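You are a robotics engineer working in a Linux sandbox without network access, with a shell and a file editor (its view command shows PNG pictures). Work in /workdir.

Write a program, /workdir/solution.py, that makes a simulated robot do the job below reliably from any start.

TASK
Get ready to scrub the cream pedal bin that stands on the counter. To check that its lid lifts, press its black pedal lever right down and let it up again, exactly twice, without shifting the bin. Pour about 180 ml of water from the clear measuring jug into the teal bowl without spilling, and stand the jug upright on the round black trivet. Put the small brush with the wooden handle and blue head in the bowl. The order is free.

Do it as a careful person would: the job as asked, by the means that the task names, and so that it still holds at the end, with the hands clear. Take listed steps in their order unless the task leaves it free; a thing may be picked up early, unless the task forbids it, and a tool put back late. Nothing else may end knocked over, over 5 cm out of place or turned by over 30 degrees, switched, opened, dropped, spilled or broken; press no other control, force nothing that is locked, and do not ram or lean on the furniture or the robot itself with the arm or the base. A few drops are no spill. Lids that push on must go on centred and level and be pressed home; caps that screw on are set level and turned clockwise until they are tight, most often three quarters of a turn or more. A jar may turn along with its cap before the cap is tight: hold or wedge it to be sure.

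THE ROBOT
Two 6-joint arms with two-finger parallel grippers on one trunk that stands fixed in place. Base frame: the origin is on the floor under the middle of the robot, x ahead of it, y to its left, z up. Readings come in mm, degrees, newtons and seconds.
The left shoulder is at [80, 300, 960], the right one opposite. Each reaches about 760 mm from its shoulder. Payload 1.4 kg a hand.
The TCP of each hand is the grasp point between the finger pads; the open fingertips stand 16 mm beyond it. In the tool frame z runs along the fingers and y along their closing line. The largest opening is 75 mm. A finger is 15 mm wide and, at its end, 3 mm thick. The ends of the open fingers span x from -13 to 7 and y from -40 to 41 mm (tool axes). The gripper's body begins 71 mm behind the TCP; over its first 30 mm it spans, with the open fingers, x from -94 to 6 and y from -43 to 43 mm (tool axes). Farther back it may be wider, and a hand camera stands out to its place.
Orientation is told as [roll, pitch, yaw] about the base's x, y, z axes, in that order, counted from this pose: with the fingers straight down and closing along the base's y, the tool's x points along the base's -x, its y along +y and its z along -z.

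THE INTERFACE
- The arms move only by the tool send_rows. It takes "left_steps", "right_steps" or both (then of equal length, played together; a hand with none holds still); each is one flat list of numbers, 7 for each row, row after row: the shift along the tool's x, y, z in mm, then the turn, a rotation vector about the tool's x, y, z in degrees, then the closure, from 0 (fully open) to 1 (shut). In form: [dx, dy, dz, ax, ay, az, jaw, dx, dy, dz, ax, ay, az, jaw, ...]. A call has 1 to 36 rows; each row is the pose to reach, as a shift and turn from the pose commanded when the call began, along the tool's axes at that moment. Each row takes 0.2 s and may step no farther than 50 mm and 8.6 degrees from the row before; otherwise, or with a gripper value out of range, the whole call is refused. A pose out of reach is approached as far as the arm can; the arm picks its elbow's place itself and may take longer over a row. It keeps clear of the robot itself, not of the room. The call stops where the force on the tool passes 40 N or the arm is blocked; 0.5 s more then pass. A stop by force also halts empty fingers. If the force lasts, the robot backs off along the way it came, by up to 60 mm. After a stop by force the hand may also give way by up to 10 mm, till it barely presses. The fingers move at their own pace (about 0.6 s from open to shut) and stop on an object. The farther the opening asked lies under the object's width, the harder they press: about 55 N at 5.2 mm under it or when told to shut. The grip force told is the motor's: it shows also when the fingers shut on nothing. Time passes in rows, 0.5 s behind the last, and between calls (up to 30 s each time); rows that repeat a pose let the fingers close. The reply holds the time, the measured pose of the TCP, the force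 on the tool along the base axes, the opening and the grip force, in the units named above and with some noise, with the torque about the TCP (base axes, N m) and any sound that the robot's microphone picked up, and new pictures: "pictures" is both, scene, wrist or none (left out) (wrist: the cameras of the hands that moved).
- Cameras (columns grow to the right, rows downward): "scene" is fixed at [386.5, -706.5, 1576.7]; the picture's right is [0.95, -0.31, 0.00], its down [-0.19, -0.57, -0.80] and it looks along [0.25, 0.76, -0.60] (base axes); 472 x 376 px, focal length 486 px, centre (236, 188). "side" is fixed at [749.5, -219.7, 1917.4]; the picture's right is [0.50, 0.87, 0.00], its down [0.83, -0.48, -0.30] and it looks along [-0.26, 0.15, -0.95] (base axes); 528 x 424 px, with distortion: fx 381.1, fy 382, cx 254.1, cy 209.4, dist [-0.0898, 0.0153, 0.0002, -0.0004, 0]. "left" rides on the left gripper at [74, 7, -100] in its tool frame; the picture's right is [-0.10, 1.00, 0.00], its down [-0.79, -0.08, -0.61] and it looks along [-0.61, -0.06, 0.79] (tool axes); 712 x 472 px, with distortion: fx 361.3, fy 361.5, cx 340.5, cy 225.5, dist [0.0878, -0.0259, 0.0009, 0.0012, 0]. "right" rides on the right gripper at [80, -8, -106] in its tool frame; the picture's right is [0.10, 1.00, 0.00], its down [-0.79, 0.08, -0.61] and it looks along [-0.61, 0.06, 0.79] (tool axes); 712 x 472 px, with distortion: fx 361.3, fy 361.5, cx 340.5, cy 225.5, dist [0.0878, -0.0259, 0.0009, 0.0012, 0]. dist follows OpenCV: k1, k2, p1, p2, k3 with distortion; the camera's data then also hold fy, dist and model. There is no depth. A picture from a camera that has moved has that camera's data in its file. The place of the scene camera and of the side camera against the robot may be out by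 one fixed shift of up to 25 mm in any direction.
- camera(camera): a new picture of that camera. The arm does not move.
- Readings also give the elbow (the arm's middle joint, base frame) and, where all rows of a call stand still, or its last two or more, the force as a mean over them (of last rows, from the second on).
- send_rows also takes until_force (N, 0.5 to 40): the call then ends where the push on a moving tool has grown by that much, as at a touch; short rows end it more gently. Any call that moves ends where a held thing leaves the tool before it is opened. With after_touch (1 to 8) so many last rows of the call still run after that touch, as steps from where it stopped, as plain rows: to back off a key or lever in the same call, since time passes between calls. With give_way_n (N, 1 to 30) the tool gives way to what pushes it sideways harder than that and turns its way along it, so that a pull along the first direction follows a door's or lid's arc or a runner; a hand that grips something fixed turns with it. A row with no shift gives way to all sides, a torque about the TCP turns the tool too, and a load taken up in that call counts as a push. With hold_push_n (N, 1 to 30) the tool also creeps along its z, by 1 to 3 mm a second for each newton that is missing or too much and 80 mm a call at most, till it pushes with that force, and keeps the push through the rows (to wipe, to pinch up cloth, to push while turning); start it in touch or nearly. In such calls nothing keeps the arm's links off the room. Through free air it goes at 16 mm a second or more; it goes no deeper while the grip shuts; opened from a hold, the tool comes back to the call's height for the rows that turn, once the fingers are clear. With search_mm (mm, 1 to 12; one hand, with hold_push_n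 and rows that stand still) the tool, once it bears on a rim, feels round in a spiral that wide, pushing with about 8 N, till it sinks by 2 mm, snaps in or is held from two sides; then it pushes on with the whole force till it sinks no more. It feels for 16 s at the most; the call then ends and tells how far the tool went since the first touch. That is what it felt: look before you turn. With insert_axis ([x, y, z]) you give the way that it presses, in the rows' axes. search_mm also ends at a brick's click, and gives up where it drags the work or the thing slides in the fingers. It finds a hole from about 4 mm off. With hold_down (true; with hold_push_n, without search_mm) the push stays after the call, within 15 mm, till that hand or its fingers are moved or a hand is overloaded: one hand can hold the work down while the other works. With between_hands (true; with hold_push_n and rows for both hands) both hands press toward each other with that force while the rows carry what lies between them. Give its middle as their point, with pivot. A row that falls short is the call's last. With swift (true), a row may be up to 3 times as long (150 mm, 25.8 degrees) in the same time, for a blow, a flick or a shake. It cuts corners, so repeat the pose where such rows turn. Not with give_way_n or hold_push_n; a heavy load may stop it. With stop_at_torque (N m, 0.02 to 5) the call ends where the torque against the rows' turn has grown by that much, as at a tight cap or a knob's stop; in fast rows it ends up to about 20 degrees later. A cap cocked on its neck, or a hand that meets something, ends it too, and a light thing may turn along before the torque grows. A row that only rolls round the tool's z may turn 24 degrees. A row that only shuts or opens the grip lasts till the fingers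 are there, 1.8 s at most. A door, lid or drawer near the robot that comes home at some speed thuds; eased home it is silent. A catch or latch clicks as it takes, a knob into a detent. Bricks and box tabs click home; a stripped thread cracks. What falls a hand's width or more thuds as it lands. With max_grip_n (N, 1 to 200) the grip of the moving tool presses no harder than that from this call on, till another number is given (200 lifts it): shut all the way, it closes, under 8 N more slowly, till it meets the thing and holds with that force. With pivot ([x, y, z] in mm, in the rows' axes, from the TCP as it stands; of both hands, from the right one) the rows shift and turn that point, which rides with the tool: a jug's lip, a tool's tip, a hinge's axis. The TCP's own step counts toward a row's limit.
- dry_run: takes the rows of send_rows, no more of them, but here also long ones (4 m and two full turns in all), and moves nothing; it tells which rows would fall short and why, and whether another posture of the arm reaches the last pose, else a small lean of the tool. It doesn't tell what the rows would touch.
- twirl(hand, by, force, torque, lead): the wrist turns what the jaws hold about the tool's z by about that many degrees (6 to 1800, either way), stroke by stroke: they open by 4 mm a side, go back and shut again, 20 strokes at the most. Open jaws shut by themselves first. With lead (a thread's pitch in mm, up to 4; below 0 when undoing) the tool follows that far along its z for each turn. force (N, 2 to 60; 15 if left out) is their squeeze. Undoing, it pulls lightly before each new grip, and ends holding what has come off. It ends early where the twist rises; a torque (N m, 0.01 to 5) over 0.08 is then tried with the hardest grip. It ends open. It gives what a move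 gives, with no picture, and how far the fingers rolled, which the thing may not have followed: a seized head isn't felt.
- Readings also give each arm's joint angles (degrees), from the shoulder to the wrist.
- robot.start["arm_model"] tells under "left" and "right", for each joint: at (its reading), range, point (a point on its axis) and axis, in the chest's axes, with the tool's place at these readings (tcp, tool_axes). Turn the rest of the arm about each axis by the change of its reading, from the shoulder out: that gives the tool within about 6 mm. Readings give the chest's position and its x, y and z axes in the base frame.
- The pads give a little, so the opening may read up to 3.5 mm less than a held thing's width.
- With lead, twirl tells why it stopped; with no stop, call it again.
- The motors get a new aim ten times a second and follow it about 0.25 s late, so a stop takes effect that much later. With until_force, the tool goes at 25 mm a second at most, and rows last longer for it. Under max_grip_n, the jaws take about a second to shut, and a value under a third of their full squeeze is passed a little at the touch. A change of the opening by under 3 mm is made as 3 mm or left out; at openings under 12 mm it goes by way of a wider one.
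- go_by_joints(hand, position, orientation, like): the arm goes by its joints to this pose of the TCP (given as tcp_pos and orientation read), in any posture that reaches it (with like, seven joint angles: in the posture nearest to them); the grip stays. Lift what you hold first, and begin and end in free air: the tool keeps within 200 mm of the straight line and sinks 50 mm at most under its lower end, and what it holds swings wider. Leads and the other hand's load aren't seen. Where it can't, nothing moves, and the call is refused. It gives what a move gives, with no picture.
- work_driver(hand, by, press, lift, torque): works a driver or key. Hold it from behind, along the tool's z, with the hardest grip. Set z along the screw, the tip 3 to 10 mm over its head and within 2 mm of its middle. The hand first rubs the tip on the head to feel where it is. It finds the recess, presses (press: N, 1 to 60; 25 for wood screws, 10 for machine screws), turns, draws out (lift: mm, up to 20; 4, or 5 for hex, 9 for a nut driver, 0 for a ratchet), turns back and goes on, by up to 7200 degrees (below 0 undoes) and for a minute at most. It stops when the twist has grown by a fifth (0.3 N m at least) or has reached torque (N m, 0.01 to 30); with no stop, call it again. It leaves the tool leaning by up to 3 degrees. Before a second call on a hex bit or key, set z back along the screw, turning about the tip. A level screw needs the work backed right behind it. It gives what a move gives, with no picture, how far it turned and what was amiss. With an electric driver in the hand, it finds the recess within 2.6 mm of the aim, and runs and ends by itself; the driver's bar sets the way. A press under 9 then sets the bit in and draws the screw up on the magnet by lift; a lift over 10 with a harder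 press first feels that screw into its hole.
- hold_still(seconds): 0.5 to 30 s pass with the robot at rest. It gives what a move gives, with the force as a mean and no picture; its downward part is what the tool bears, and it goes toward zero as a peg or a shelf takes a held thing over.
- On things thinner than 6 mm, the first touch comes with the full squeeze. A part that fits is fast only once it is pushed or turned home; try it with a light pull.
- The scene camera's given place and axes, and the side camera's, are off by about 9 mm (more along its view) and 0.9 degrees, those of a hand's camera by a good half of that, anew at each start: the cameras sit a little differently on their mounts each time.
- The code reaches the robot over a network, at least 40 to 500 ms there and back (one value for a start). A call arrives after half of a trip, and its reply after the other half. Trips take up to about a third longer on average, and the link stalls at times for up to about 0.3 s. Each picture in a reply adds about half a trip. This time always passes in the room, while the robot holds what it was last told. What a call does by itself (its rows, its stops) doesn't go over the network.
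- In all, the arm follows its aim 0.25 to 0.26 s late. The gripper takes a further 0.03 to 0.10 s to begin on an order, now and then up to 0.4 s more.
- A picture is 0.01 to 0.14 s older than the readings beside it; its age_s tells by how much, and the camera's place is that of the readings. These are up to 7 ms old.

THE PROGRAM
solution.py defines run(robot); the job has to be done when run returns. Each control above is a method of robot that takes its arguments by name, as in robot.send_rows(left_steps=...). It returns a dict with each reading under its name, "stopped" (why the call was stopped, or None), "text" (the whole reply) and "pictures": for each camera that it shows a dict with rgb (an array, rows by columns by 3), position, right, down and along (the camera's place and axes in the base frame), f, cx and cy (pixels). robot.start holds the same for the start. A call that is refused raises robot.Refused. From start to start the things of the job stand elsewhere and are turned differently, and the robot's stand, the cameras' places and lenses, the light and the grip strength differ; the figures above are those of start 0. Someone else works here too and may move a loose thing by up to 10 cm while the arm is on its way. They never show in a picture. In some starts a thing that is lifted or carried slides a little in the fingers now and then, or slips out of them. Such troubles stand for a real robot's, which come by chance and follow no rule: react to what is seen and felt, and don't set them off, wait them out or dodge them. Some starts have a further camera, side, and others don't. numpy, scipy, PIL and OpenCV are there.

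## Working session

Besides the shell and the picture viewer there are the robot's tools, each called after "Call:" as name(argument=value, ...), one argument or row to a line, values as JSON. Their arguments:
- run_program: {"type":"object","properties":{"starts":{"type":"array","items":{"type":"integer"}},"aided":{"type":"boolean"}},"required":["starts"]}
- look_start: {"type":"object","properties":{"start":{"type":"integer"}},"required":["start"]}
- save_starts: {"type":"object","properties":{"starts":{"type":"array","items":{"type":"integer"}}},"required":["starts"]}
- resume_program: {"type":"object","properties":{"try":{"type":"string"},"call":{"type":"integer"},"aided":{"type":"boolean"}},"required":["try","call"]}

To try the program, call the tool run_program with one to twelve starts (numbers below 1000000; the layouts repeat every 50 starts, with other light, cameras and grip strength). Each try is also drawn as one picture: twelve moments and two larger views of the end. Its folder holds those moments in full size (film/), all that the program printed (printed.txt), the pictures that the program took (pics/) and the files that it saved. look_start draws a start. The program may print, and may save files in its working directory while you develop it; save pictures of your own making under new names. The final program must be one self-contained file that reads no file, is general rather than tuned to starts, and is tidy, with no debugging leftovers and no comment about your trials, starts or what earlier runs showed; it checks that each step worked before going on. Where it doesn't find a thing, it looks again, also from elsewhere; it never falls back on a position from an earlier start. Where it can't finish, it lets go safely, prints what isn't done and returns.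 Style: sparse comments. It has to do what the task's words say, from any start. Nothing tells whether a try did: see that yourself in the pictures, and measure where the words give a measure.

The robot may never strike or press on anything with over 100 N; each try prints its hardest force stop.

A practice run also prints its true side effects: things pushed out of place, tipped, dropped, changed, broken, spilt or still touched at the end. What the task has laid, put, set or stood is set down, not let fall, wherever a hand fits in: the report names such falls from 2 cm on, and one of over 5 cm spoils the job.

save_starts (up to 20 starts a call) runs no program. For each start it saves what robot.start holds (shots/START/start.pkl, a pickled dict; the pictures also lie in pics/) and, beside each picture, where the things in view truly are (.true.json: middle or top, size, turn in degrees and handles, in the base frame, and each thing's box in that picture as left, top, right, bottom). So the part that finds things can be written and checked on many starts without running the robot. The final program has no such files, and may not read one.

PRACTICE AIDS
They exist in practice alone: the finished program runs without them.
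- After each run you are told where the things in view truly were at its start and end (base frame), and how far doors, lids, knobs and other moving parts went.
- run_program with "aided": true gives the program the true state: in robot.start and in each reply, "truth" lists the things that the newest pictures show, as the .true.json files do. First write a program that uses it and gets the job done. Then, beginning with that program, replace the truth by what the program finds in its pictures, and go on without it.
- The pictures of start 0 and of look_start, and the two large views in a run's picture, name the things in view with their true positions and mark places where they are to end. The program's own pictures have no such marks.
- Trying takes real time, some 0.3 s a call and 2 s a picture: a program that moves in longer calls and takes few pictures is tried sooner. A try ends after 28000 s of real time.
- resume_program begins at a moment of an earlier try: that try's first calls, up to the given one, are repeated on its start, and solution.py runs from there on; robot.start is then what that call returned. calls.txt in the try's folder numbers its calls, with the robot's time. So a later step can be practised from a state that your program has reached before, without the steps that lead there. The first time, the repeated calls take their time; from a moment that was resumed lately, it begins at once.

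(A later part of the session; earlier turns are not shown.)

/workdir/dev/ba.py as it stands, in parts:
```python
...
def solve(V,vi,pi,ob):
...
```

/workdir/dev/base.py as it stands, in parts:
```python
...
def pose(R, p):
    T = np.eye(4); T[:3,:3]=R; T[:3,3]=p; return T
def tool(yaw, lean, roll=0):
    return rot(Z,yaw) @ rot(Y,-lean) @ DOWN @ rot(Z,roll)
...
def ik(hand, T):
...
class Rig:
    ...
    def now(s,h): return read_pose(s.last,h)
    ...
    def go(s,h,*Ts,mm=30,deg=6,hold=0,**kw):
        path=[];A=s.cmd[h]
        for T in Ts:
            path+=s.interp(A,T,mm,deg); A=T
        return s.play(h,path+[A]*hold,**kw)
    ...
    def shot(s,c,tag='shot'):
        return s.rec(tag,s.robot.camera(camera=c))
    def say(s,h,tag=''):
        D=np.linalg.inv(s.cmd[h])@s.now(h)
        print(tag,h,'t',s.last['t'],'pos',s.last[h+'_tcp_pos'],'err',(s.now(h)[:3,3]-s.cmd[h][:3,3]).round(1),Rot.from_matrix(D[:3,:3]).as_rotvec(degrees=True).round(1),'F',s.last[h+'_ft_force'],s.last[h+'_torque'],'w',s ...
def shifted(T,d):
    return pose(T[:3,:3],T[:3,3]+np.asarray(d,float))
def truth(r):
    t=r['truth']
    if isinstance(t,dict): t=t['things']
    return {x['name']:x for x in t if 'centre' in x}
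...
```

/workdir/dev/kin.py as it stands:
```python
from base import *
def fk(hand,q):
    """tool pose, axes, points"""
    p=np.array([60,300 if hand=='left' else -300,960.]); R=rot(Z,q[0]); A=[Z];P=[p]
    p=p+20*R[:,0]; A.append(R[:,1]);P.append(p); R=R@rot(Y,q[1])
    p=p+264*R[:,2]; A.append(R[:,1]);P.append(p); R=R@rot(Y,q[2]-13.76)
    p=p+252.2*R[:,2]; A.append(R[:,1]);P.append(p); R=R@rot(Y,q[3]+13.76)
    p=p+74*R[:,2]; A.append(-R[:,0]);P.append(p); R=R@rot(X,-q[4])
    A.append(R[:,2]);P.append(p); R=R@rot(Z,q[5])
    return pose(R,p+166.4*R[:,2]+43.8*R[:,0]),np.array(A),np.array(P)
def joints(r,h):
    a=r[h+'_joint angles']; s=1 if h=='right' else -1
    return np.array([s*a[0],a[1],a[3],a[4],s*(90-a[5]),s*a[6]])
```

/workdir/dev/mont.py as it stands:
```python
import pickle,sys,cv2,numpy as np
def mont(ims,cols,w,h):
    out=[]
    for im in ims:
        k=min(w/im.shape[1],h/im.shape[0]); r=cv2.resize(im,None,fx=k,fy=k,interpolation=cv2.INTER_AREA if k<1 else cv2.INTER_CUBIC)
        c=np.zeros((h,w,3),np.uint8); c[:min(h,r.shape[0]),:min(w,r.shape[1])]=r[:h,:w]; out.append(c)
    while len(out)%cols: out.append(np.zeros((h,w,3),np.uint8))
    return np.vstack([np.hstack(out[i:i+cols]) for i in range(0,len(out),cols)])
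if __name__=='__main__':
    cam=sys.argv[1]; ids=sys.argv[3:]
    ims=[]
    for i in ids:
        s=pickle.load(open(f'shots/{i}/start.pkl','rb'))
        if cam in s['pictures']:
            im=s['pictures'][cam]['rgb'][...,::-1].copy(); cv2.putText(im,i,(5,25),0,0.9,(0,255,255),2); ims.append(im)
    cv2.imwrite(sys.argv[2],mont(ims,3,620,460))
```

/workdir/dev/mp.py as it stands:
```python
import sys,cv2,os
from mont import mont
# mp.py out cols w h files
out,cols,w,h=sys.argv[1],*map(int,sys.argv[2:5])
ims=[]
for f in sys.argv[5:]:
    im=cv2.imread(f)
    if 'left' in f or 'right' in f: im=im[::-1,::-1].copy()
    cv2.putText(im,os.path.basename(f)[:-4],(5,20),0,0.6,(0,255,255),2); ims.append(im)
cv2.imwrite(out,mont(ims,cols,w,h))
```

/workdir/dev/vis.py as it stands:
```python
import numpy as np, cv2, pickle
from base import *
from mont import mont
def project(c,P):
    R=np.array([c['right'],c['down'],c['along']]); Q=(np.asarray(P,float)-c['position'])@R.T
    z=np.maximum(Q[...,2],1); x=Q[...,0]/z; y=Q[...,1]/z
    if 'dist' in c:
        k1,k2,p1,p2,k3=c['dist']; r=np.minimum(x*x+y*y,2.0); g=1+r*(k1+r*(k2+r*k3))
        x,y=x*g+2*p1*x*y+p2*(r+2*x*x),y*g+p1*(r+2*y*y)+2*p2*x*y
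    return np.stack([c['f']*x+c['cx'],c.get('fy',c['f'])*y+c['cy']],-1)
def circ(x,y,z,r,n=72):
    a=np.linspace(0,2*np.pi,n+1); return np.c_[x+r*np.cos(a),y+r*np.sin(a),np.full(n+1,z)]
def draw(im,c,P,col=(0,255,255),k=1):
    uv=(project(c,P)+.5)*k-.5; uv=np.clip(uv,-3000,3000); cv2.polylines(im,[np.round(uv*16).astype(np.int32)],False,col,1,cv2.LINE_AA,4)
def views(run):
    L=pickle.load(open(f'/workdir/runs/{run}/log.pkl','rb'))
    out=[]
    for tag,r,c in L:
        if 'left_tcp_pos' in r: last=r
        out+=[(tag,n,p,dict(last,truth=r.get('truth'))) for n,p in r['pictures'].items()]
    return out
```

```bash
cd /workdir
cat > dev/e5.py <<'E'
K=np.array([80,80,80,10,10,10.])
def main(g):
    t=truth(g.last); P=np.array(t['pedal']['centre'])
    for h in('left','right'):
        T=g.cmd[h]
        g.go(h,pose(T[:3,:3],[T[0,3]-10,T[1,3],max(T[2,3],970)]),pose(tool(0,25),[290,np.sign(T[1,3])*300,1100]))
    W=pose(tool(60,45),[P[0]-130,P[1]-230,1030]); print(ik('right',W)); g.go('right',W)
    h='left'; g.jaw[h]=1
    T=pose(tool(0,45),[P[0]-20,P[1],985]); g.go(h,shifted(T,[-30,0,30]),T,hold=2); g.say(h); g.shot('left','pre'); g.shot('right','pre'); g.shot('scene','pre')
    def push(F):
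        z=g.now(h)[2,3]; D=shifted(T,[0,0,z-985]); q=ik(h,D)[0]; _,A,Pj=fk(h,q); tip=D[:3,3]+16*D[:3,2]
        qc=q+np.degrees(np.cross(A,tip-Pj)@[0,0,-F]/1000/K)
        r=g.go(h,fk(h,qc)[0],mm=6,deg=2,hold=2); tt=truth(r)
        N=g.now(h); print(F,'tip',(N[:3,3]+16*N[:3,2]).round(1),r['left_orientation'],r['left_ft_force'],(ik(h,N)[0]-qc).round(1),tt.get('pedal',{}).get('now'),tt.get('pedal bin lid',{}).get('now'),tt.get('pedal bin',{}).get('centre'),r.get('sound'))
    for F in [2,3,4,6,8,10,12,14,16,18,20,22]:
        push(F)
        if F in(10,16,22): g.shot('left',f'f{F}'); g.shot('right',f'f{F}'); g.shot('scene',f'f{F}')
    for F in [18,14,10,8,6,4,2,0,-2]: push(F)
    print(g.last['text'])
E
cat dev/base.py <(tail -n +2 dev/kin.py) dev/e5.py > solution.py
```

```text
(no output)
```

Call:
run_program(
  starts=[0],
  aided=true,
)

```text
start 0: the program ran to its end; ended at 54 s after 37 calls; force stops 0; side effects: bin pedal is still touched; picture: runs/007_start0/film.png
truly, at the start (base frame, mm): pedal middle [570.0, 200.0, 954.0], turned to -0.0 degrees (shut 0.0, open 6.0); measuring jug middle [743.0, -224.0, 987.0], turned -96.0 degrees; teal bowl middle [630.0, -20.0, 949.0], turned -90.0 degrees; trivet top [560.0, -240.0, 933.0], turned -90.0 degrees; pastry brush middle [550.0, -98.0, 921.0], turned 0.0 degrees; trivet middle [560.0, -240.0, 924.0], turned -90.0 degrees; pedal bin middle [720.0, 200.0, 1087.0], turned -90.0 degrees; mushroom gills middle [571.0, -574.0, 940.0], turned -90.0 degrees; mushroom gills middle [563.0, -584.0, 940.0], turned -90.0 degrees; mushroom gills middle [590.0, -571.0, 940.0], turned -90.0 degrees; mushroom gills middle [562.0, -606.0, 940.0], turned -90.0 degrees; mushroom gills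 middle [609.0, -574.0, 940.0], turned -90.0 degrees; back right burner knob middle [574.0, 670.0, 848.0], turned to 0.0 degrees (shut 0.0, open 190.0); top kitchen unit drawer middle [788.0, 194.0, 790.0], slid to 0.0 (shut 0.0, open 635.0); portobello mushroom middle [590.0, -600.0, 933.0], turned -90.0 degrees; mushroom gills middle [566.0, -622.0, 940.0], turned -90.0 degrees
truly, at the end (base frame, mm): pedal middle [570.0, 200.0, 954.0], turned to 0.0 degrees (shut 0.0, open 6.0); measuring jug middle [743.0, -224.0, 987.0], turned -96.0 degrees; teal bowl middle [630.0, -20.0, 949.0], turned -90.0 degrees; trivet top [560.0, -240.0, 933.0], turned -90.0 degrees; pastry brush middle [550.0, -98.0, 921.0], turned 0.0 degrees; pedal bin middle [720.0, 200.0, 1087.0], turned -90.0 degrees; trivet middle [560.0, -240.0, 924.0], turned -90.0 degrees; top kitchen unit drawer middle [788.0, 194.0, 790.0], slid to 0.0 (shut 0.0, open 635.0); second kitchen unit drawer middle [788.0, 194.0, 643.0], slid to 0.0 (shut 0.0, open 635.0); pedal bin lid middle [719.0, 200.0, 1278.0], turned to -0.0 degrees (shut 0.0, open 94.0)
truly, parts that move: pedal turns from 0 (shut) to 6 (open) degrees: -0 at the start, -0 to 6.5 on the way, 0 at the end; back right burner knob turns from 0 (shut) to 190 (open) degrees: 0 at the start, 0 to 0 on the way, 0 at the end; top kitchen unit drawer slides from 0 (shut) to 635 (open) mm: 0 at the start, 0 to 0 on the way, 0 at the end; left pot cupboard door turns from 0 (shut) to 108 (open) degrees: 0 at the start, 0 to 0 on the way, 0 at the end; pedal bin lid turns from 0 (shut) to 94 (open) degrees: -0 at the start, -0 to 12.8 on the way, -0 at the end; second kitchen unit drawer slides from 0 (shut) to 635 (open) mm: 0 at the start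, 0 to 0 on the way, 0 at the end
 10.0] [-0.3 -5.8 -5.6 -8.6  1.5  0.1] -0.0 -0.0 [720.0, 200.0, 1087.0] None
20 tip [538.6 203.1 917.2] [1.9, -39.0, -1.6] [-8.0, 1.2, 16.6] [-0.3 -7.5 -7.7 -8.   1.9  0. ] -0.0 -0.0 [720.0, 200.0, 1087.0] None
22 tip [538.5 202.8 916.4] [1.9, -38.9, -1.7] [-8.6, 2.0, 17.5] [-0.3 -8.2 -8.4 -9.4  2.   0.1] -0.0 -0.0 [720.0, 200.0, 1087.0] None
18 tip [539.1 203.1 917.5] [1.8, -39.5, -1.6] [-7.9, 0.7, 15.9] [-0.3 -7.3 -6.8 -6.7  1.7  0.1] -0.0 -0.0 [720.0, 200.0, 1087.0] None
14 tip [540.9 202.8 919.1] [1.7, -40.2, -1.5] [-6.7, 1.3, 7.4] [-0.3 -6.  -5.3 -4.3  1.4  0.1] -0.0 -0.0 [720.0, 200.0, 1087.0] None
10 tip [543.2 202.3 920.2] [1.7, -41.1, -1.6] [-7.7, 0.8, 6.1] [-0.3 -4.7 -3.5 -2.5  1.1  0.3] 0.0 -0.0 [720.0, 200.0, 1087.0] None
8 tip [543.6 202.2 920.8] [1.6, -41.4, -1.4] [-6.4, 0.1, 4.2] [-0.4 -4.1 -2.5 -1.4  1.   0.2] 0.0 -0.0 [720.0, 200.0, 1087.0] None
6 tip [544.1 202.2 921.6] [1.7, -41.6, -1.5] [-6.0, 0.0, 2.2] [-0.4 -3.4 -1.9  0.   0.9  0.3] -0.0 -0.0 [720.0, 200.0, 1087.0] None
4 tip [544.8 202.  922.3] [1.4, -42.3, -1.3] [-3.8, -0.7, 0.9] [-0.4 -3.  -0.4  0.4  0.7  0.2] -0.0 -0.0 [720.0, 200.0, 1087.0] None
2 tip [544.6 201.2 922.9] [1.5, -42.5, -1.5] [-5.8, 1.2, -2.2] [-0.5 -2.5  0.4  1.8  0.6  0.3] -0.0 -0.0 [720.0, 200.0, 1087.0] None
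STOP move stopped in row 5 (left hand): the arm was blocked (hand on something outside); the commanded pose is now the measured one
0 tip [542.2 201.6 921.3] [1.7, -41.9, -1.7] [1.0, -0.5, 1.1] [-0.5 -1.7  1.1  3.9  0.4  0.3] -0.0 -0.0 [720.0, 200.0, 1087.0] None
-2 tip [544.1 202.4 921.6] [1.3, -42.1, -1.2] [-7.8, 0.3, 2.4] [-0.3 -1.   1.2  5.7 -0.   0.2] 0.0 -0.0 [720.0, 200.0, 1087.0] None
t: 53.6
left_tcp_pos: [533.4, 202.3, 933.5]
left_orientation: [1.3, -42.1, -1.2]
left_ft_force: [-7.8, 0.3, 2.4]
left_mean force: [-9.02, 0.92, 1.96]
left_torque: [0.02, -0.2, -0.01]
left_width: 0.0
left_gripper_force: 0.1
left_joint angles: [14.2, 20.9, 0.0, 97.6, 20.2, 100.0, 9.8]
left_elbow: [171.1, 272.1, 1206.9]
right_tcp_pos: [438.5, -34.5, 1030.9]
right_orientation: [0.0, -44.5, 59.5]
right_ft_force: [0.0, -0.4, -0.2]
right_mean force: [0.23, 0.41, 0.11]
right_torque: [0.03, -0.02, -0.02]
right_width: 74.9
right_gripper_force: 0.0
right_joint angles: [29.8, 14.7, 0.0, 84.3, 40.5, 69.7, -22.1]
right_elbow: [134.9, -256.9, 1215.0]
left joints allow a turn about the tool's z of: [130.0, -110.0]
chest position: [-0.2, -0.1, 959.9]
chest axes: [[1.0, 0.0, 0.0003], [0.0, 1.0, 0.0], [-0.0003, 0.0, 1.0]]
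stops so far: 1
```

```bash
cd /workdir; head -13 runs/007_start0/printed.txt; cd dev; python3 - <<'E'
from vis import *
V=views('007_start0'); ims=[]
for t,c in [('pre','left'),('pre','right'),('f10','right'),('f16','right')]:
    im=[v for v in V if v[0]==t and v[1]==c][0][2]['rgb'][::-1,::-1,::-1].copy(); cv2.putText(im,t,(5,20),0,0.6,(0,255,255),2); ims.append(im)
cv2.imwrite('../view/a.png',mont(ims,2,712,472))
E
```

```text
(array([ 30.07087551,  15.17903792,  84.0858752 ,  39.82146997,
        20.65840269, -22.15039575]), np.float64(422.05729751232553))
 left t 10.8 pos [545.7, 199.7, 984.1] err [-4.3 -0.3 -0.9] [-0.1  0.3  0.1] F [-5.6, 0.4, -1.5] [0.03, 0.06, 0.04] w 0.0 41.9
2 tip [554.4 200.5 965.8] [0.4, -43.2, -0.3] [-2.8, 1.3, 0.3] [-0.1 -0.7 -0.1 -0.3  0.1 -0.2] -0.0 -0.0 [720.0, 200.0, 1087.0] None
3 tip [554.2 200.6 964.1] [0.5, -43.1, -0.4] [0.1, -1.2, 5.0] [-0.1 -1.1 -1.5  0.1  0.3 -0.1] 0.0 -0.0 [720.0, 200.0, 1087.0] None
4 tip [554.1 200.3 963.8] [0.4, -43.3, -0.4] [1.3, -0.3, 7.1] [-0.1 -1.6 -1.6 -0.9  0.3 -0.1] 0.0 -0.0 [720.0, 200.0, 1087.0] None
6 tip [553.7 200.2 963.1] [0.4, -43.5, -0.5] [0.2, -1.2, 9.6] [-0.1 -2.6 -1.7 -3.   0.5  0. ] 0.0 -0.0 [720.0, 200.0, 1087.0] None
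8 tip [553.5 200.4 962.3] [0.4, -43.6, -0.6] [-2.1, 0.0, 9.6] [-0.1 -3.4 -2.  -5.   0.6  0.1] 0.0 -0.0 [720.0, 200.0, 1087.0] None
10 tip [553.2 199.7 961.6] [0.3, -43.5, -0.5] [-2.1, 0.0, 12.2] [-0.2 -4.1 -2.7 -6.4  0.8 -0. ] 0.0 0.0 [720.0, 200.0, 1087.0] None
12 tip [552.4 200.1 960.5] [0.4, -43.3, -0.6] [-2.4, 0.2, 12.6] [-0.2 -4.8 -3.3 -7.9  1.   0. ] 0.1 0.5 [720.0, 200.0, 1087.0] None
14 tip [551.5 200.5 954.1] [0.6, -42.5, -0.7] [-3.1, -0.5, 13.1] [-0.1 -5.  -3.9 -9.3  1.1  0. ] 1.2 12.8 [720.0, 200.0, 1087.0] None
16 tip [551.2 200.1 934.2] [0.9, -41.5, -1.0] [2.6, -0.4, 11.4] [ -0.2  -4.4  -3.5 -12.1   1.3   0. ] 5.5 None [720.0, 200.0, 1087.0] None
18 tip [538.6 202.6 918.5] [1.9, -38.6, -1.8] [-3.0, 0.3, 10.0] [-0.3 -5.8 -5.6 -8.6  1.5  0.1] -0.0 -0.0 [720.0, 200.0, 1087.0] None
```

View /workdir/view/a.png

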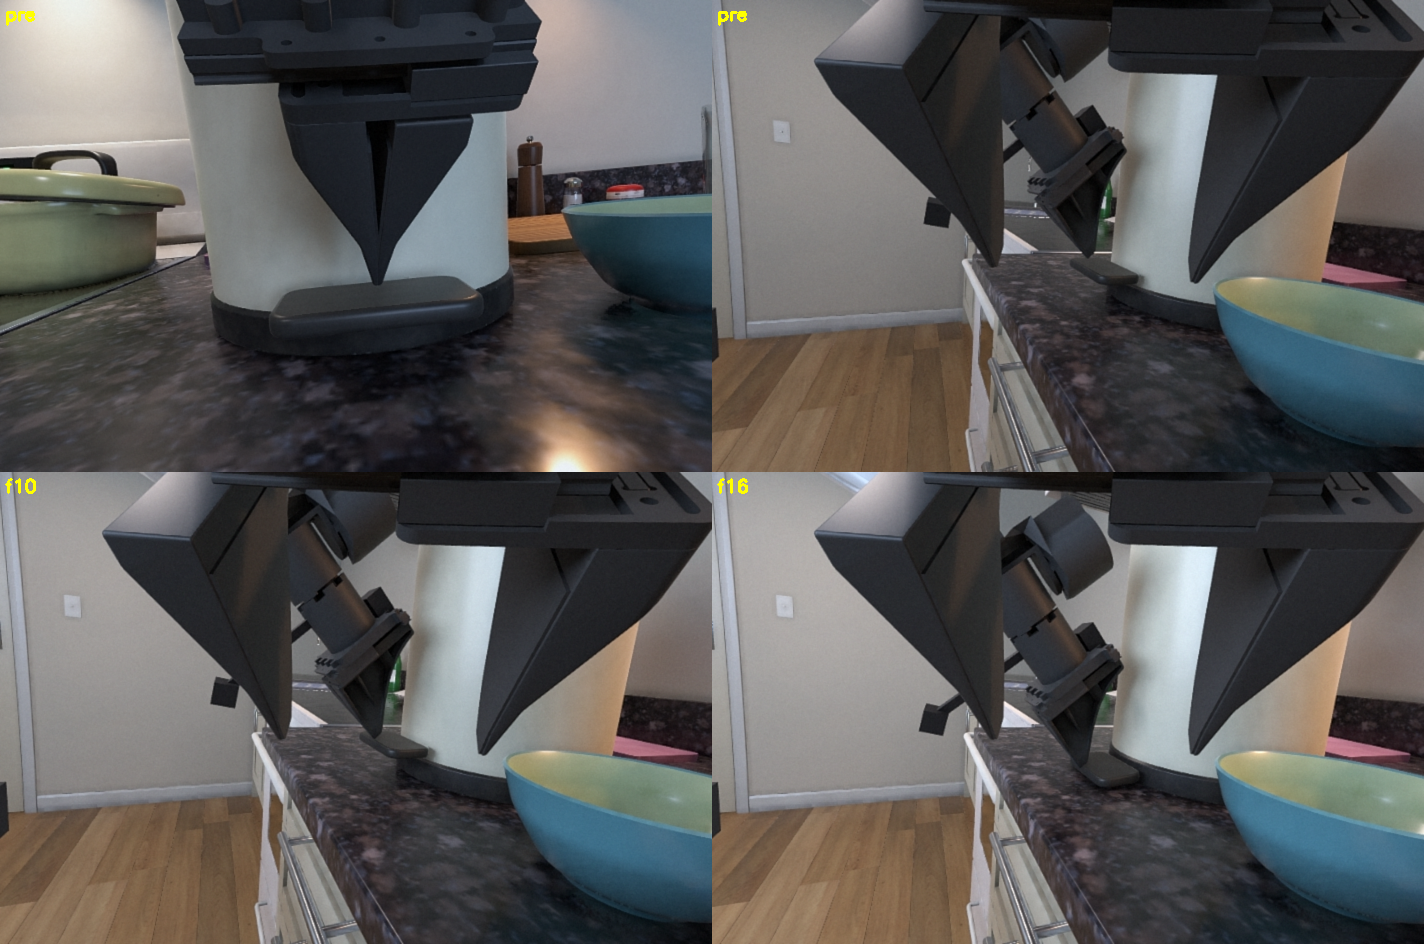

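```bash
cd /workdir
mkdir -p dev/parts; cd dev/parts; cat > 0_head.py <<'E'
"""Try the bin's pedal twice, pour 180 ml into the bowl, stand the jug on the trivet
and lay the brush in the bowl.

Lengths are in mm and angles in degrees; poses are 4x4 matrices in the base frame.
"""
import itertools
from functools import cached_property

import cv2
import numpy as np
from numpy.linalg import inv, norm
from scipy.spatial.transform import Rotation

COUNTER = 915.0
POUR_ML = 180.0
X, Y, Z = np.eye(3)


class Trouble(Exception):
    """A step has not worked."""


# ---------------------------------------------------------------- geometry

def sin(degrees):
    return np.sin(np.radians(degrees))


def cos(degrees):
    return np.cos(np.radians(degrees))


def heading(v):
    return np.degrees(np.arctan2(v[..., 1], v[..., 0]))


def wrap(degrees):
    return (degrees + 180) % 360 - 180


def unit(v):
    return v / (norm(v, axis=-1, keepdims=True) + 1e-9)


def vec(*parts):
    return np.stack(np.broadcast_arrays(*parts), -1).astype(float)


def grid(*axes):
    return vec(*np.meshgrid(*axes, indexing="ij")).reshape(-1, len(axes))


def pose(shift=(0, 0, 0), turn=(0, 0, 0)):
    """Poses from shifts and rotation vectors."""
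    shift, turn = np.broadcast_arrays(np.asarray(shift, float), np.radians(turn))
    T = np.zeros(shift.shape[:-1] + (4, 4))
    T[..., :3, :3] = Rotation.from_rotvec(turn.reshape(-1, 3).copy()).as_matrix().reshape(shift.shape + (3,))
    T[..., :3, 3] = shift
    T[..., 3, 3] = 1
    return T


def turn_of(T):
    return Rotation.from_matrix(T[..., :3, :3]).as_rotvec(degrees=True)


def turned(axis, degrees):
    return pose(turn=np.multiply.outer(degrees, axis))


def standing(x, y, yaw=0.0, z=COUNTER):
    return pose(vec(x, y, z), vec(0, 0, yaw))


def carry(T, points):
    """Points given in the frames T, in the frame that T is given in."""
    points = np.asarray(points, float)
    if points.ndim == 1:
        return T[..., :3, :3] @ points + T[..., :3, 3]
    return points @ np.swapaxes(T[..., :3, :3], -1, -2) + T[..., None, :3, 3]


def tool(place, yaw, lean, roll=0.0):
    """A hand whose fingers lean from straight down toward the heading yaw."""
    return pose(place, vec(0, 0, yaw)) @ turned(Y, 180.0 - lean) @ turned(Z, roll)


def between(A, B, mm, degrees):
    """Even steps from A, which is left out, to B."""
    shift, turn = B[:3, 3] - A[:3, 3], turn_of(inv(A) @ B)
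    count = int(max(1, np.ceil(norm(shift) / mm), np.ceil(norm(turn) / degrees)))
    share = np.arange(1, count + 1)[:, None] / count
    return pose(share * shift) @ A @ pose(turn=share * turn)


def through(poses, mm, degrees):
    return np.concatenate([between(A, B, mm, degrees) for A, B in zip(poses, poses[1:])])


def robust_fit(residuals, x, sigma, scales):
    """Least squares that shuts out ever smaller outliers, with a prior around zero."""
    for scale in scales:
        r = residuals(x)
        J = np.array([residuals(x + 1e-3 * step) - r for step in np.eye(len(x))]).T / 1e-3
        JW = J.T / (1 + (r / scale) ** 2) ** 2 / scale
        x = x - np.linalg.solve(JW @ J + np.diag(sigma ** -2.0), JW @ r + x / sigma ** 2)
    return x


def climb(score, x, spread, rounds=14, count=120):
    """The best parameters near x and their score; score takes many sets at once."""
    random = np.random.default_rng(0)
    best = mean = np.array(x, float)
    cover = np.diag(np.square(spread, dtype=float))
    for _ in range(rounds):
        trials = np.vstack([best, mean, random.multivariate_normal(mean, cover, count)])
        scores = score(trials)
        elite = trials[np.argsort(-scores)[:count // 8]]
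        cover = 0.3 * cover + 0.7 * (elite - mean).T @ (elite - mean) / len(elite)
        best, mean = elite[0], elite.mean(0)
    return best, scores.max()


def peaks(score, trials, count, apart):
    """The best of the trials, no two of them nearer than apart in all parameters."""
    scores = np.concatenate([score(part) for part in np.array_split(trials, len(trials) // 500 + 1)])
    found = []
    while len(found) < count and np.isfinite(scores).any():
        found.append(trials[scores.argmax()])
        scores[(abs(trials - found[-1]) < apart).all(1)] = -np.inf
    return found


# -------------------------------------------------------------- kinematics

BASES = {"left": vec(60, 300, 960), "right": vec(60, -300, 960)}
SHOULDER, UPPER_ARM, FOREARM, WRIST = 20.0, 264.0, 252.2, 74.0
TCP = vec(43.8, 0, 166.4)
CHAIN = ((0 * Z, Z), (SHOULDER * X, Y), (UPPER_ARM * Z, Y), (FOREARM * Z, Y), (WRIST * Z, -X), (0 * Z, Z))
LOWEST = vec(-100, -70, 18, -74, -88, -118)
HIGHEST = vec(100, 118, 158, 101, 88, 118)
STIFFNESS = vec(80, 80, 80, 10, 10, 10) * 1000 * np.pi / 180  # N mm per degree
FRICTION = vec(0.2, 0.8, 0.8, 0.4, 0.2, 0.2)  # degrees by which a joint trails its command


def links(hand, q):
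    """The frames of the six joints and of the tool."""
    T, frames = pose(BASES[hand]), []
    for (shift, axis), angle in zip(CHAIN, np.moveaxis(q, -1, 0)):
        T = T @ pose(shift, np.multiply.outer(angle, axis))
        frames.append(T)
    return frames + [T @ pose(TCP)]


def forward(hand, q):
    return links(hand, q)[-1]


def inverse(hand, T):
    """Joint angles for tool poses; beyond reach the elbow's angle is zero."""
    x, z = T[..., :3, 0], T[..., :3, 2]
    wrist = carry(T, -TCP) - BASES[hand]
    swing = heading(wrist)
    out, across = vec(cos(swing), sin(swing), 0), vec(-sin(swing), cos(swing), 0)
    pitch = heading(vec(z[..., 2], (z * out).sum(-1))) % 360
    side = np.degrees(np.arcsin(np.clip((z * across).sum(-1), -1, 1)))
    hinge = cos(pitch)[..., None] * out - sin(pitch)[..., None] * Z
    roll = heading(vec((hinge * x).sum(-1), (np.cross(hinge, x) * z).sum(-1)))
    span = vec(wrist[..., 2] - WRIST * cos(pitch), (wrist * out).sum(-1) - WRIST * sin(pitch) - SHOULDER)
    bend = ((span ** 2).sum(-1) - UPPER_ARM ** 2 - FOREARM ** 2) / (2 * UPPER_ARM * FOREARM)
    elbow = np.degrees(np.arccos(np.clip(bend, -1, 1)))
    shoulder = heading(span) - heading(vec(UPPER_ARM + FOREARM * cos(elbow), FOREARM * sin(elbow)))
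    return vec(swing, shoulder, elbow, pitch - shoulder - elbow, side, roll)


def joint_room(hand, T):
    q = inverse(hand, T)
    return np.minimum(q - LOWEST, HIGHEST - q).min(-1)


def give(hand, q, force, point):
    """How far the soft joints yield to a force on a point of the tool."""
    *joints, T = links(hand, q)
    at = carry(T, point)
    torques = [np.cross(J[..., :3, :3] @ axis, at - J[..., :3, 3]) @ force for J, (_, axis) in zip(joints, CHAIN)]
    return vec(*torques) / STIFFNESS


def read_pose(reply, hand):
    turn = Rotation.from_euler("xyz", reply[hand + "_orientation"], degrees=True).as_rotvec(degrees=True)
    return pose(reply[hand + "_tcp_pos"], turn) @ turned(Y, 180.0)


E
cat > 1_view.py <<'E'
# ---------------------------------------------------------------- pictures

class View:
    """A picture of a hand's camera, with the camera's pose T."""

    def __init__(self, hand, picture, reply):
        self.hand, self.rgb = hand, np.ascontiguousarray(picture["rgb"], np.uint8)
        self.focal = vec(picture["f"], picture.get("fy", picture["f"]))
        self.centre = vec(picture["cx"], picture["cy"])
        self.dist = np.array(picture.get("dist", np.zeros(5)), float)
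        axes = Rotation.from_matrix(vec(picture["right"], picture["down"], picture["along"]))
        self.T = pose(picture["position"], axes.as_rotvec(degrees=True))
        self.joints = inverse(hand, read_pose(reply, hand))
        self.mount = inv(read_pose(reply, hand)) @ self.T
        self.width = reply[hand + "_width"]
        self.free = np.ones(self.rgb.shape[:2], np.float32)

    def project(self, points, T=None):
        p = carry(inv(self.T if T is None else T), points)
        depth = np.maximum(p[..., 2], 1.0)
        x, y = p[..., 0] / depth, p[..., 1] / depth
        k1, k2, p1, p2, k3 = self.dist
        r = np.minimum(x * x + y * y, 2.0)
        gain = 1 + r * (k1 + r * (k2 + r * k3)) + np.clip(2 * (p1 * y + p2 * x), -0.1, 0.1)
        return vec(x * gain + p2 * r, y * gain + p1 * r) * self.focal + self.centre

    def rays(self, pixels):
        flat = ((pixels - self.centre) / self.focal).reshape(-1, 1, 2)
        flat = cv2.undistortPointsIter(flat, np.eye(3), self.dist, None, None, (3, 20, 1e-7))[:, 0]
        return vec(flat[:, 0], flat[:, 1], 1)

    def hide(self, points, T=None, margin=9):
        """Leave out what lies behind the hull of these points."""
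        hull = cv2.convexHull(np.clip(self.project(points, T), -4000, 4000).round().astype(np.int32))
        cv2.fillConvexPoly(self.free, hull, 0)
        cv2.polylines(self.free, [hull], True, 0, margin)

    @cached_property
    def features(self):
        grey = cv2.cvtColor(self.rgb, cv2.COLOR_RGB2GRAY)
        grey = (255 * (grey / max(grey.max(), 1)) ** 0.7).astype(np.uint8)
        sift = cv2.SIFT_create(2500, contrastThreshold=0.012)
        keys, marks = sift.detectAndCompute(grey, self.free.astype(np.uint8))
        if len(keys) < 2:
            return np.ones((2, 3)), np.zeros((2, 128), np.float32)
        return self.rays(np.array([key.pt for key in keys])), np.sqrt(marks / marks.sum(1, keepdims=True))


def matches(a, b, most=120):
    """The rays of two views toward the same spots."""
    (rays_a, marks_a), (rays_b, marks_b) = a.features, b.features
    likeness = marks_a @ marks_b.T
    partner = likeness.argmax(1)
    second, first = np.partition(likeness, -2, axis=1)[:, -2:].T
    good = (likeness.argmax(0)[partner] == np.arange(len(partner))) & (1 - first < 0.65 * (1 - second))
    pairs = np.stack([rays_a[good], rays_b[partner[good]]], 1)
    if len(pairs) < 20:
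        return pairs[:0]
    _, fits = cv2.findEssentialMat(pairs[:, 0, :2].copy(), pairs[:, 1, :2].copy(), np.eye(3), cv2.RANSAC, 0.999, 0.003)
    if fits is None or fits.sum() < 15:
        return pairs[:0]
    return np.random.default_rng(0).permutation(pairs[fits[:, 0] > 0])[:most]


class Ties:
    """Spots seen in pairs of views; most of them lie on the counter."""

    def __init__(self, views, pairs):
        found = [matches(views[a], views[b]) for a, b in pairs]
        self.rays = np.concatenate(found)
        self.views = np.repeat(pairs, [len(rays) for rays in found], axis=0)

    def errors(self, cameras, on_counter=True):
        """In about pixels: how far the rays pass each other, and meet off the counter."""
        T = cameras[self.views]
        rays = unit(np.einsum("nkij,nkj->nki", T[..., :3, :3], self.rays))
        (a, b), (eye_a, eye_b) = np.swapaxes(rays, 0, 1), np.swapaxes(T[..., :3, 3], 0, 1)
        normal_a, normal_b = np.cross(eye_b - eye_a, a), np.cross(eye_b - eye_a, b)
        passing = (normal_a * b).sum(1) / np.sqrt((normal_a ** 2 + normal_b ** 2).sum(1) + 1)
        if not on_counter:
            return 500 * passing
        spot = eye_a + a * ((COUNTER - eye_a[:, 2]) / np.minimum(a[:, 2], -0.01))[:, None]
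        height = (np.cross(unit(spot - eye_b), b) * unit(normal_b)).sum(1)
        return 500 * np.r_[passing, 0.7 * height * np.clip(-10 * a[:, 2] - 1, 0, 1)]


JOINT_DOUBT = vec(0.4, 0.4, 0.4, 1.2, 1.2, 4.0)
MOUNT_DOUBT = vec(4, 4, 6, 0.5, 0.5, 0.5)
POSE_DOUBT = vec(1.0, 1.0, 1.0, 0.25, 0.25, 0.25)


def calibrate(views):
    hands = sorted({v.hand for v in views})
    which = np.array([hands.index(v.hand) for v in views])
    joints, mounts = np.array([v.joints for v in views]), np.array([v.mount for v in views])
    bases = pose([BASES[v.hand] - BASES["left"] for v in views])
    pairs = [(a, b) for a, b in itertools.combinations(range(len(views)), 2)
             if 15 < norm(views[a].T[:3, 3] - views[b].T[:3, 3]) < 260]
    ties = Ties(views, pairs)
    k = 12 * len(hands)

    def cameras(x):
        arm, own = x[:k].reshape(-1, 12)[which], x[k:].reshape(-1, 6)
        hand = bases @ forward("left", joints + arm[:, :6]) @ pose(own[:, :3], own[:, 3:])
        return hand @ mounts @ pose(arm[:, 6:9], arm[:, 9:])

    sigma = np.r_[np.tile(np.r_[JOINT_DOUBT, MOUNT_DOUBT], len(hands)), np.tile(POSE_DOUBT, len(views))]
    x = robust_fit(lambda x: ties.errors(cameras(x), False), 0 * sigma, sigma, (60, 20, 6))
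    x = robust_fit(lambda x: ties.errors(cameras(x)), x, sigma, (16, 10, 6, 4, 2.5, 1.5, 1.2))
    return x, cameras(x), ties
E
cd ..; cat > lib.py <<'E'
import glob,pickle,sys,time
for _f in sorted(glob.glob('/workdir/dev/parts/*.py')): exec(compile(open(_f).read(),_f,'exec'))
from mont import mont
np.set_printoptions(precision=1,suppress=True,linewidth=200)
def load(run,tags=None):
    out=[]
    for tag,r,c in pickle.load(open(f'/workdir/runs/{run}/log.pkl','rb')):
        if 'left_tcp_pos' in r: last=r
        for n,p in r['pictures'].items():
            if n in('left','right') and (tags is None or tag in tags) and tag!='start':
                v=View(n,p,last); v.tag=tag; v.truth={x['name']:x for x in r.get('truth',[]) if 'centre' in x}; out.append(v)
    return out
def start_truth(n):
    import json
    t={}
    for c in('scene','side'):
        for x in json.load(open(f'/workdir/shots/{n%50}/pics/000_{c}.true.json'))['things']:
            t[x['name']]=dict(x,centre=x.get('centre',x.get('top')))
    j=t['measuring jug']; az=wrap(j['yaw']+180)
    return dict(jug=np.r_[np.array(j['centre'][:2])+16.5*vec(cos(az),sin(az)),az],bowl=np.array(t['teal bowl']['centre'][:2]),trivet=np.r_[t['trivet']['centre'][:2],t['trivet']['yaw']],brush=np.r_[t['pastry brush']['centre'][:2],t['pastry brush']['yaw']],bin=np.array(t['pedal']['centre'][:2])+[150,0])
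def rect(v,P):
    uv=v.project(P).astype(np.float32); return cv2.remap(v.rgb[...,::-1].copy(),uv[...,0],uv[...,1],cv2.INTER_CUBIC)
def dots(im,uv,col=(0,255,255),k=1):
    for u in np.clip(((uv.reshape(-1,2)+.5)*k-.5),-5000,5000): cv2.circle(im,(int(u[0]*16),int(u[1]*16)),12,col,-1,cv2.LINE_AA,4)
E
cat > t1.py <<'E'
from lib import *
for run in sys.argv[1:]:
    V=load(run,['move']); t=time.time()
    for v in V:
        S=np.array([cv2.GaussianBlur(w.rgb,(0,0),2).max(2) for w in V[::2] if w.hand==v.hand])
        v.free=1-cv2.dilate(((np.sort(S,0)[-2]<95)*(np.arange(472)[:,None]>165)).astype(np.float32),np.ones((9,9)))
    x,C,ties=calibrate(V); e=ties.errors(C).reshape(2,-1)
    print(run,time.time()-t,e.shape,np.median(abs(e),1),(abs(e[1])<1).mean()); print(x[:24].reshape(2,12)); own=x[24:].reshape(-1,6); print(np.round(own.std(0)*10)); 
    pickle.dump((x,C),open(f'cal_{run}.pkl','wb'))
E
OMP_NUM_THREADS=1 python3 t1.py 004_start0 004_start5 > /tmp/a & OMP_NUM_THREADS=1 python3 t1.py 004_start8 004_start2; wait; cat /tmp/a
```

```text
004_start8 80.26702237129211 (2, 28331) [0.2 0.3] 0.7450142952949066
[[  0.7   0.2  -0.2   0.7  -1.1  -7.9  -2.2   6.2   9.1   0.1   0.8   0.6]
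 [ -0.5  -1.1  -0.3  -0.7  -2.3  -0.1   3.8 -12.5  17.4  -0.9  -0.1  -0.2]]
[ 6. 14. 12.  3.  3.  4.]
004_start2 68.64428377151489 (2, 30360) [0.2 0.3] 0.7466073781291173
[[ 0.   0.2 -0.1 -1.9 -0.2  0.7 -2.1  2.6 -5.4  0.2  0.6  0.5]
 [ 0.  -0.4  0.4  1.9 -1.7 -0.5 -1.7 -5.2 -6.1 -0.5 -0.4 -0.3]]
[4. 9. 7. 3. 2. 3.]
004_start0 60.575679063797 (2, 23694) [0.2 0.3] 0.7222925635181903
[[  0.    0.1  -0.3   0.4  -0.1   0.6  -0.3  -0.1 -21.8   0.1   0.4   0.4]
 [ -1.   -0.1   0.1   1.3   1.1  -3.2   4.   -9.6   3.8  -0.6   0.3   0. ]]
[ 5. 10.  5.  2.  2.  2.]
004_start5 42.458483934402466 (2, 23027) [0.2 0.5] 0.688409258696313
[[  0.    0.3  -0.5  -1.    0.    0.5   0.7   2.3  -6.2  -0.    0.6   0.5]
 [  0.   -0.4  -0.1   0.7   0.1  -4.3   3.2 -11.9   3.8  -0.5   0.3   0. ]]
[ 5. 10.  5.  2.  3.  2.]
```

```bash
cd /workdir/dev; python3 - <<'E'
from lib import *
ims=[]
for i,h in [(0,'left'),(0,'right'),(8,'left'),(8,'right')]:
    s=pickle.load(open(f'../shots/{i}/start.pkl','rb')); v=View(h,s['pictures'][h],s)
    im=(255*(v.rgb[150:,:,::-1]/255)**0.6).astype(np.uint8); im=cv2.resize(im,None,fx=1.4,fy=1.4,interpolation=cv2.INTER_CUBIC)
    for sg in(-1,1):
        P=np.array([[6,37.5,16],[6,40.5,16],[-2,37.5,16],[6,60,-45],[6,37.5,-45],[-18,37.5,0],[-38,37.5,-20]])*[1,sg,1]
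        for u in v.project(P,v.mount): cv2.circle(im,(int(u[0]*1.4),int((u[1]-150)*1.4)),3,(0,0,255),-1)
    ims.append(im)
cv2.imwrite('../view/a.png',mont(ims,2,997,451))
M=[]
for f in glob.glob('../shots/*/start.pkl'):
    s=pickle.load(open(f,'rb'))
    M.append([np.r_[View(h,s['pictures'][h],s).mount[:3,3],100*View(h,s['pictures'][h],s).mount[:3,2],s['pictures'][h]['f'],s['pictures'][h]['cx']] for h in('left','right')])
M=np.array(M); print(M.min(0),M.max(0),M.std(0),sep='\n')
E
```

```text
[[  74.2    7.1 -106.4  -61.    -6.2   79.   361.3  340.5]
 [  78.6   -8.6 -106.5  -61.1    5.8   78.9  361.3  340.5]]
[[  80.2    8.4  -99.6  -60.7   -5.8   79.3  361.3  340.5]
 [  80.2   -7.  -105.5  -60.7    6.2   79.3  361.3  340.5]]
[[0.9 0.3 1.  0.1 0.1 0.1 0.  0. ]
 [0.4 0.4 0.2 0.1 0.1 0.1 0.  0. ]]
```

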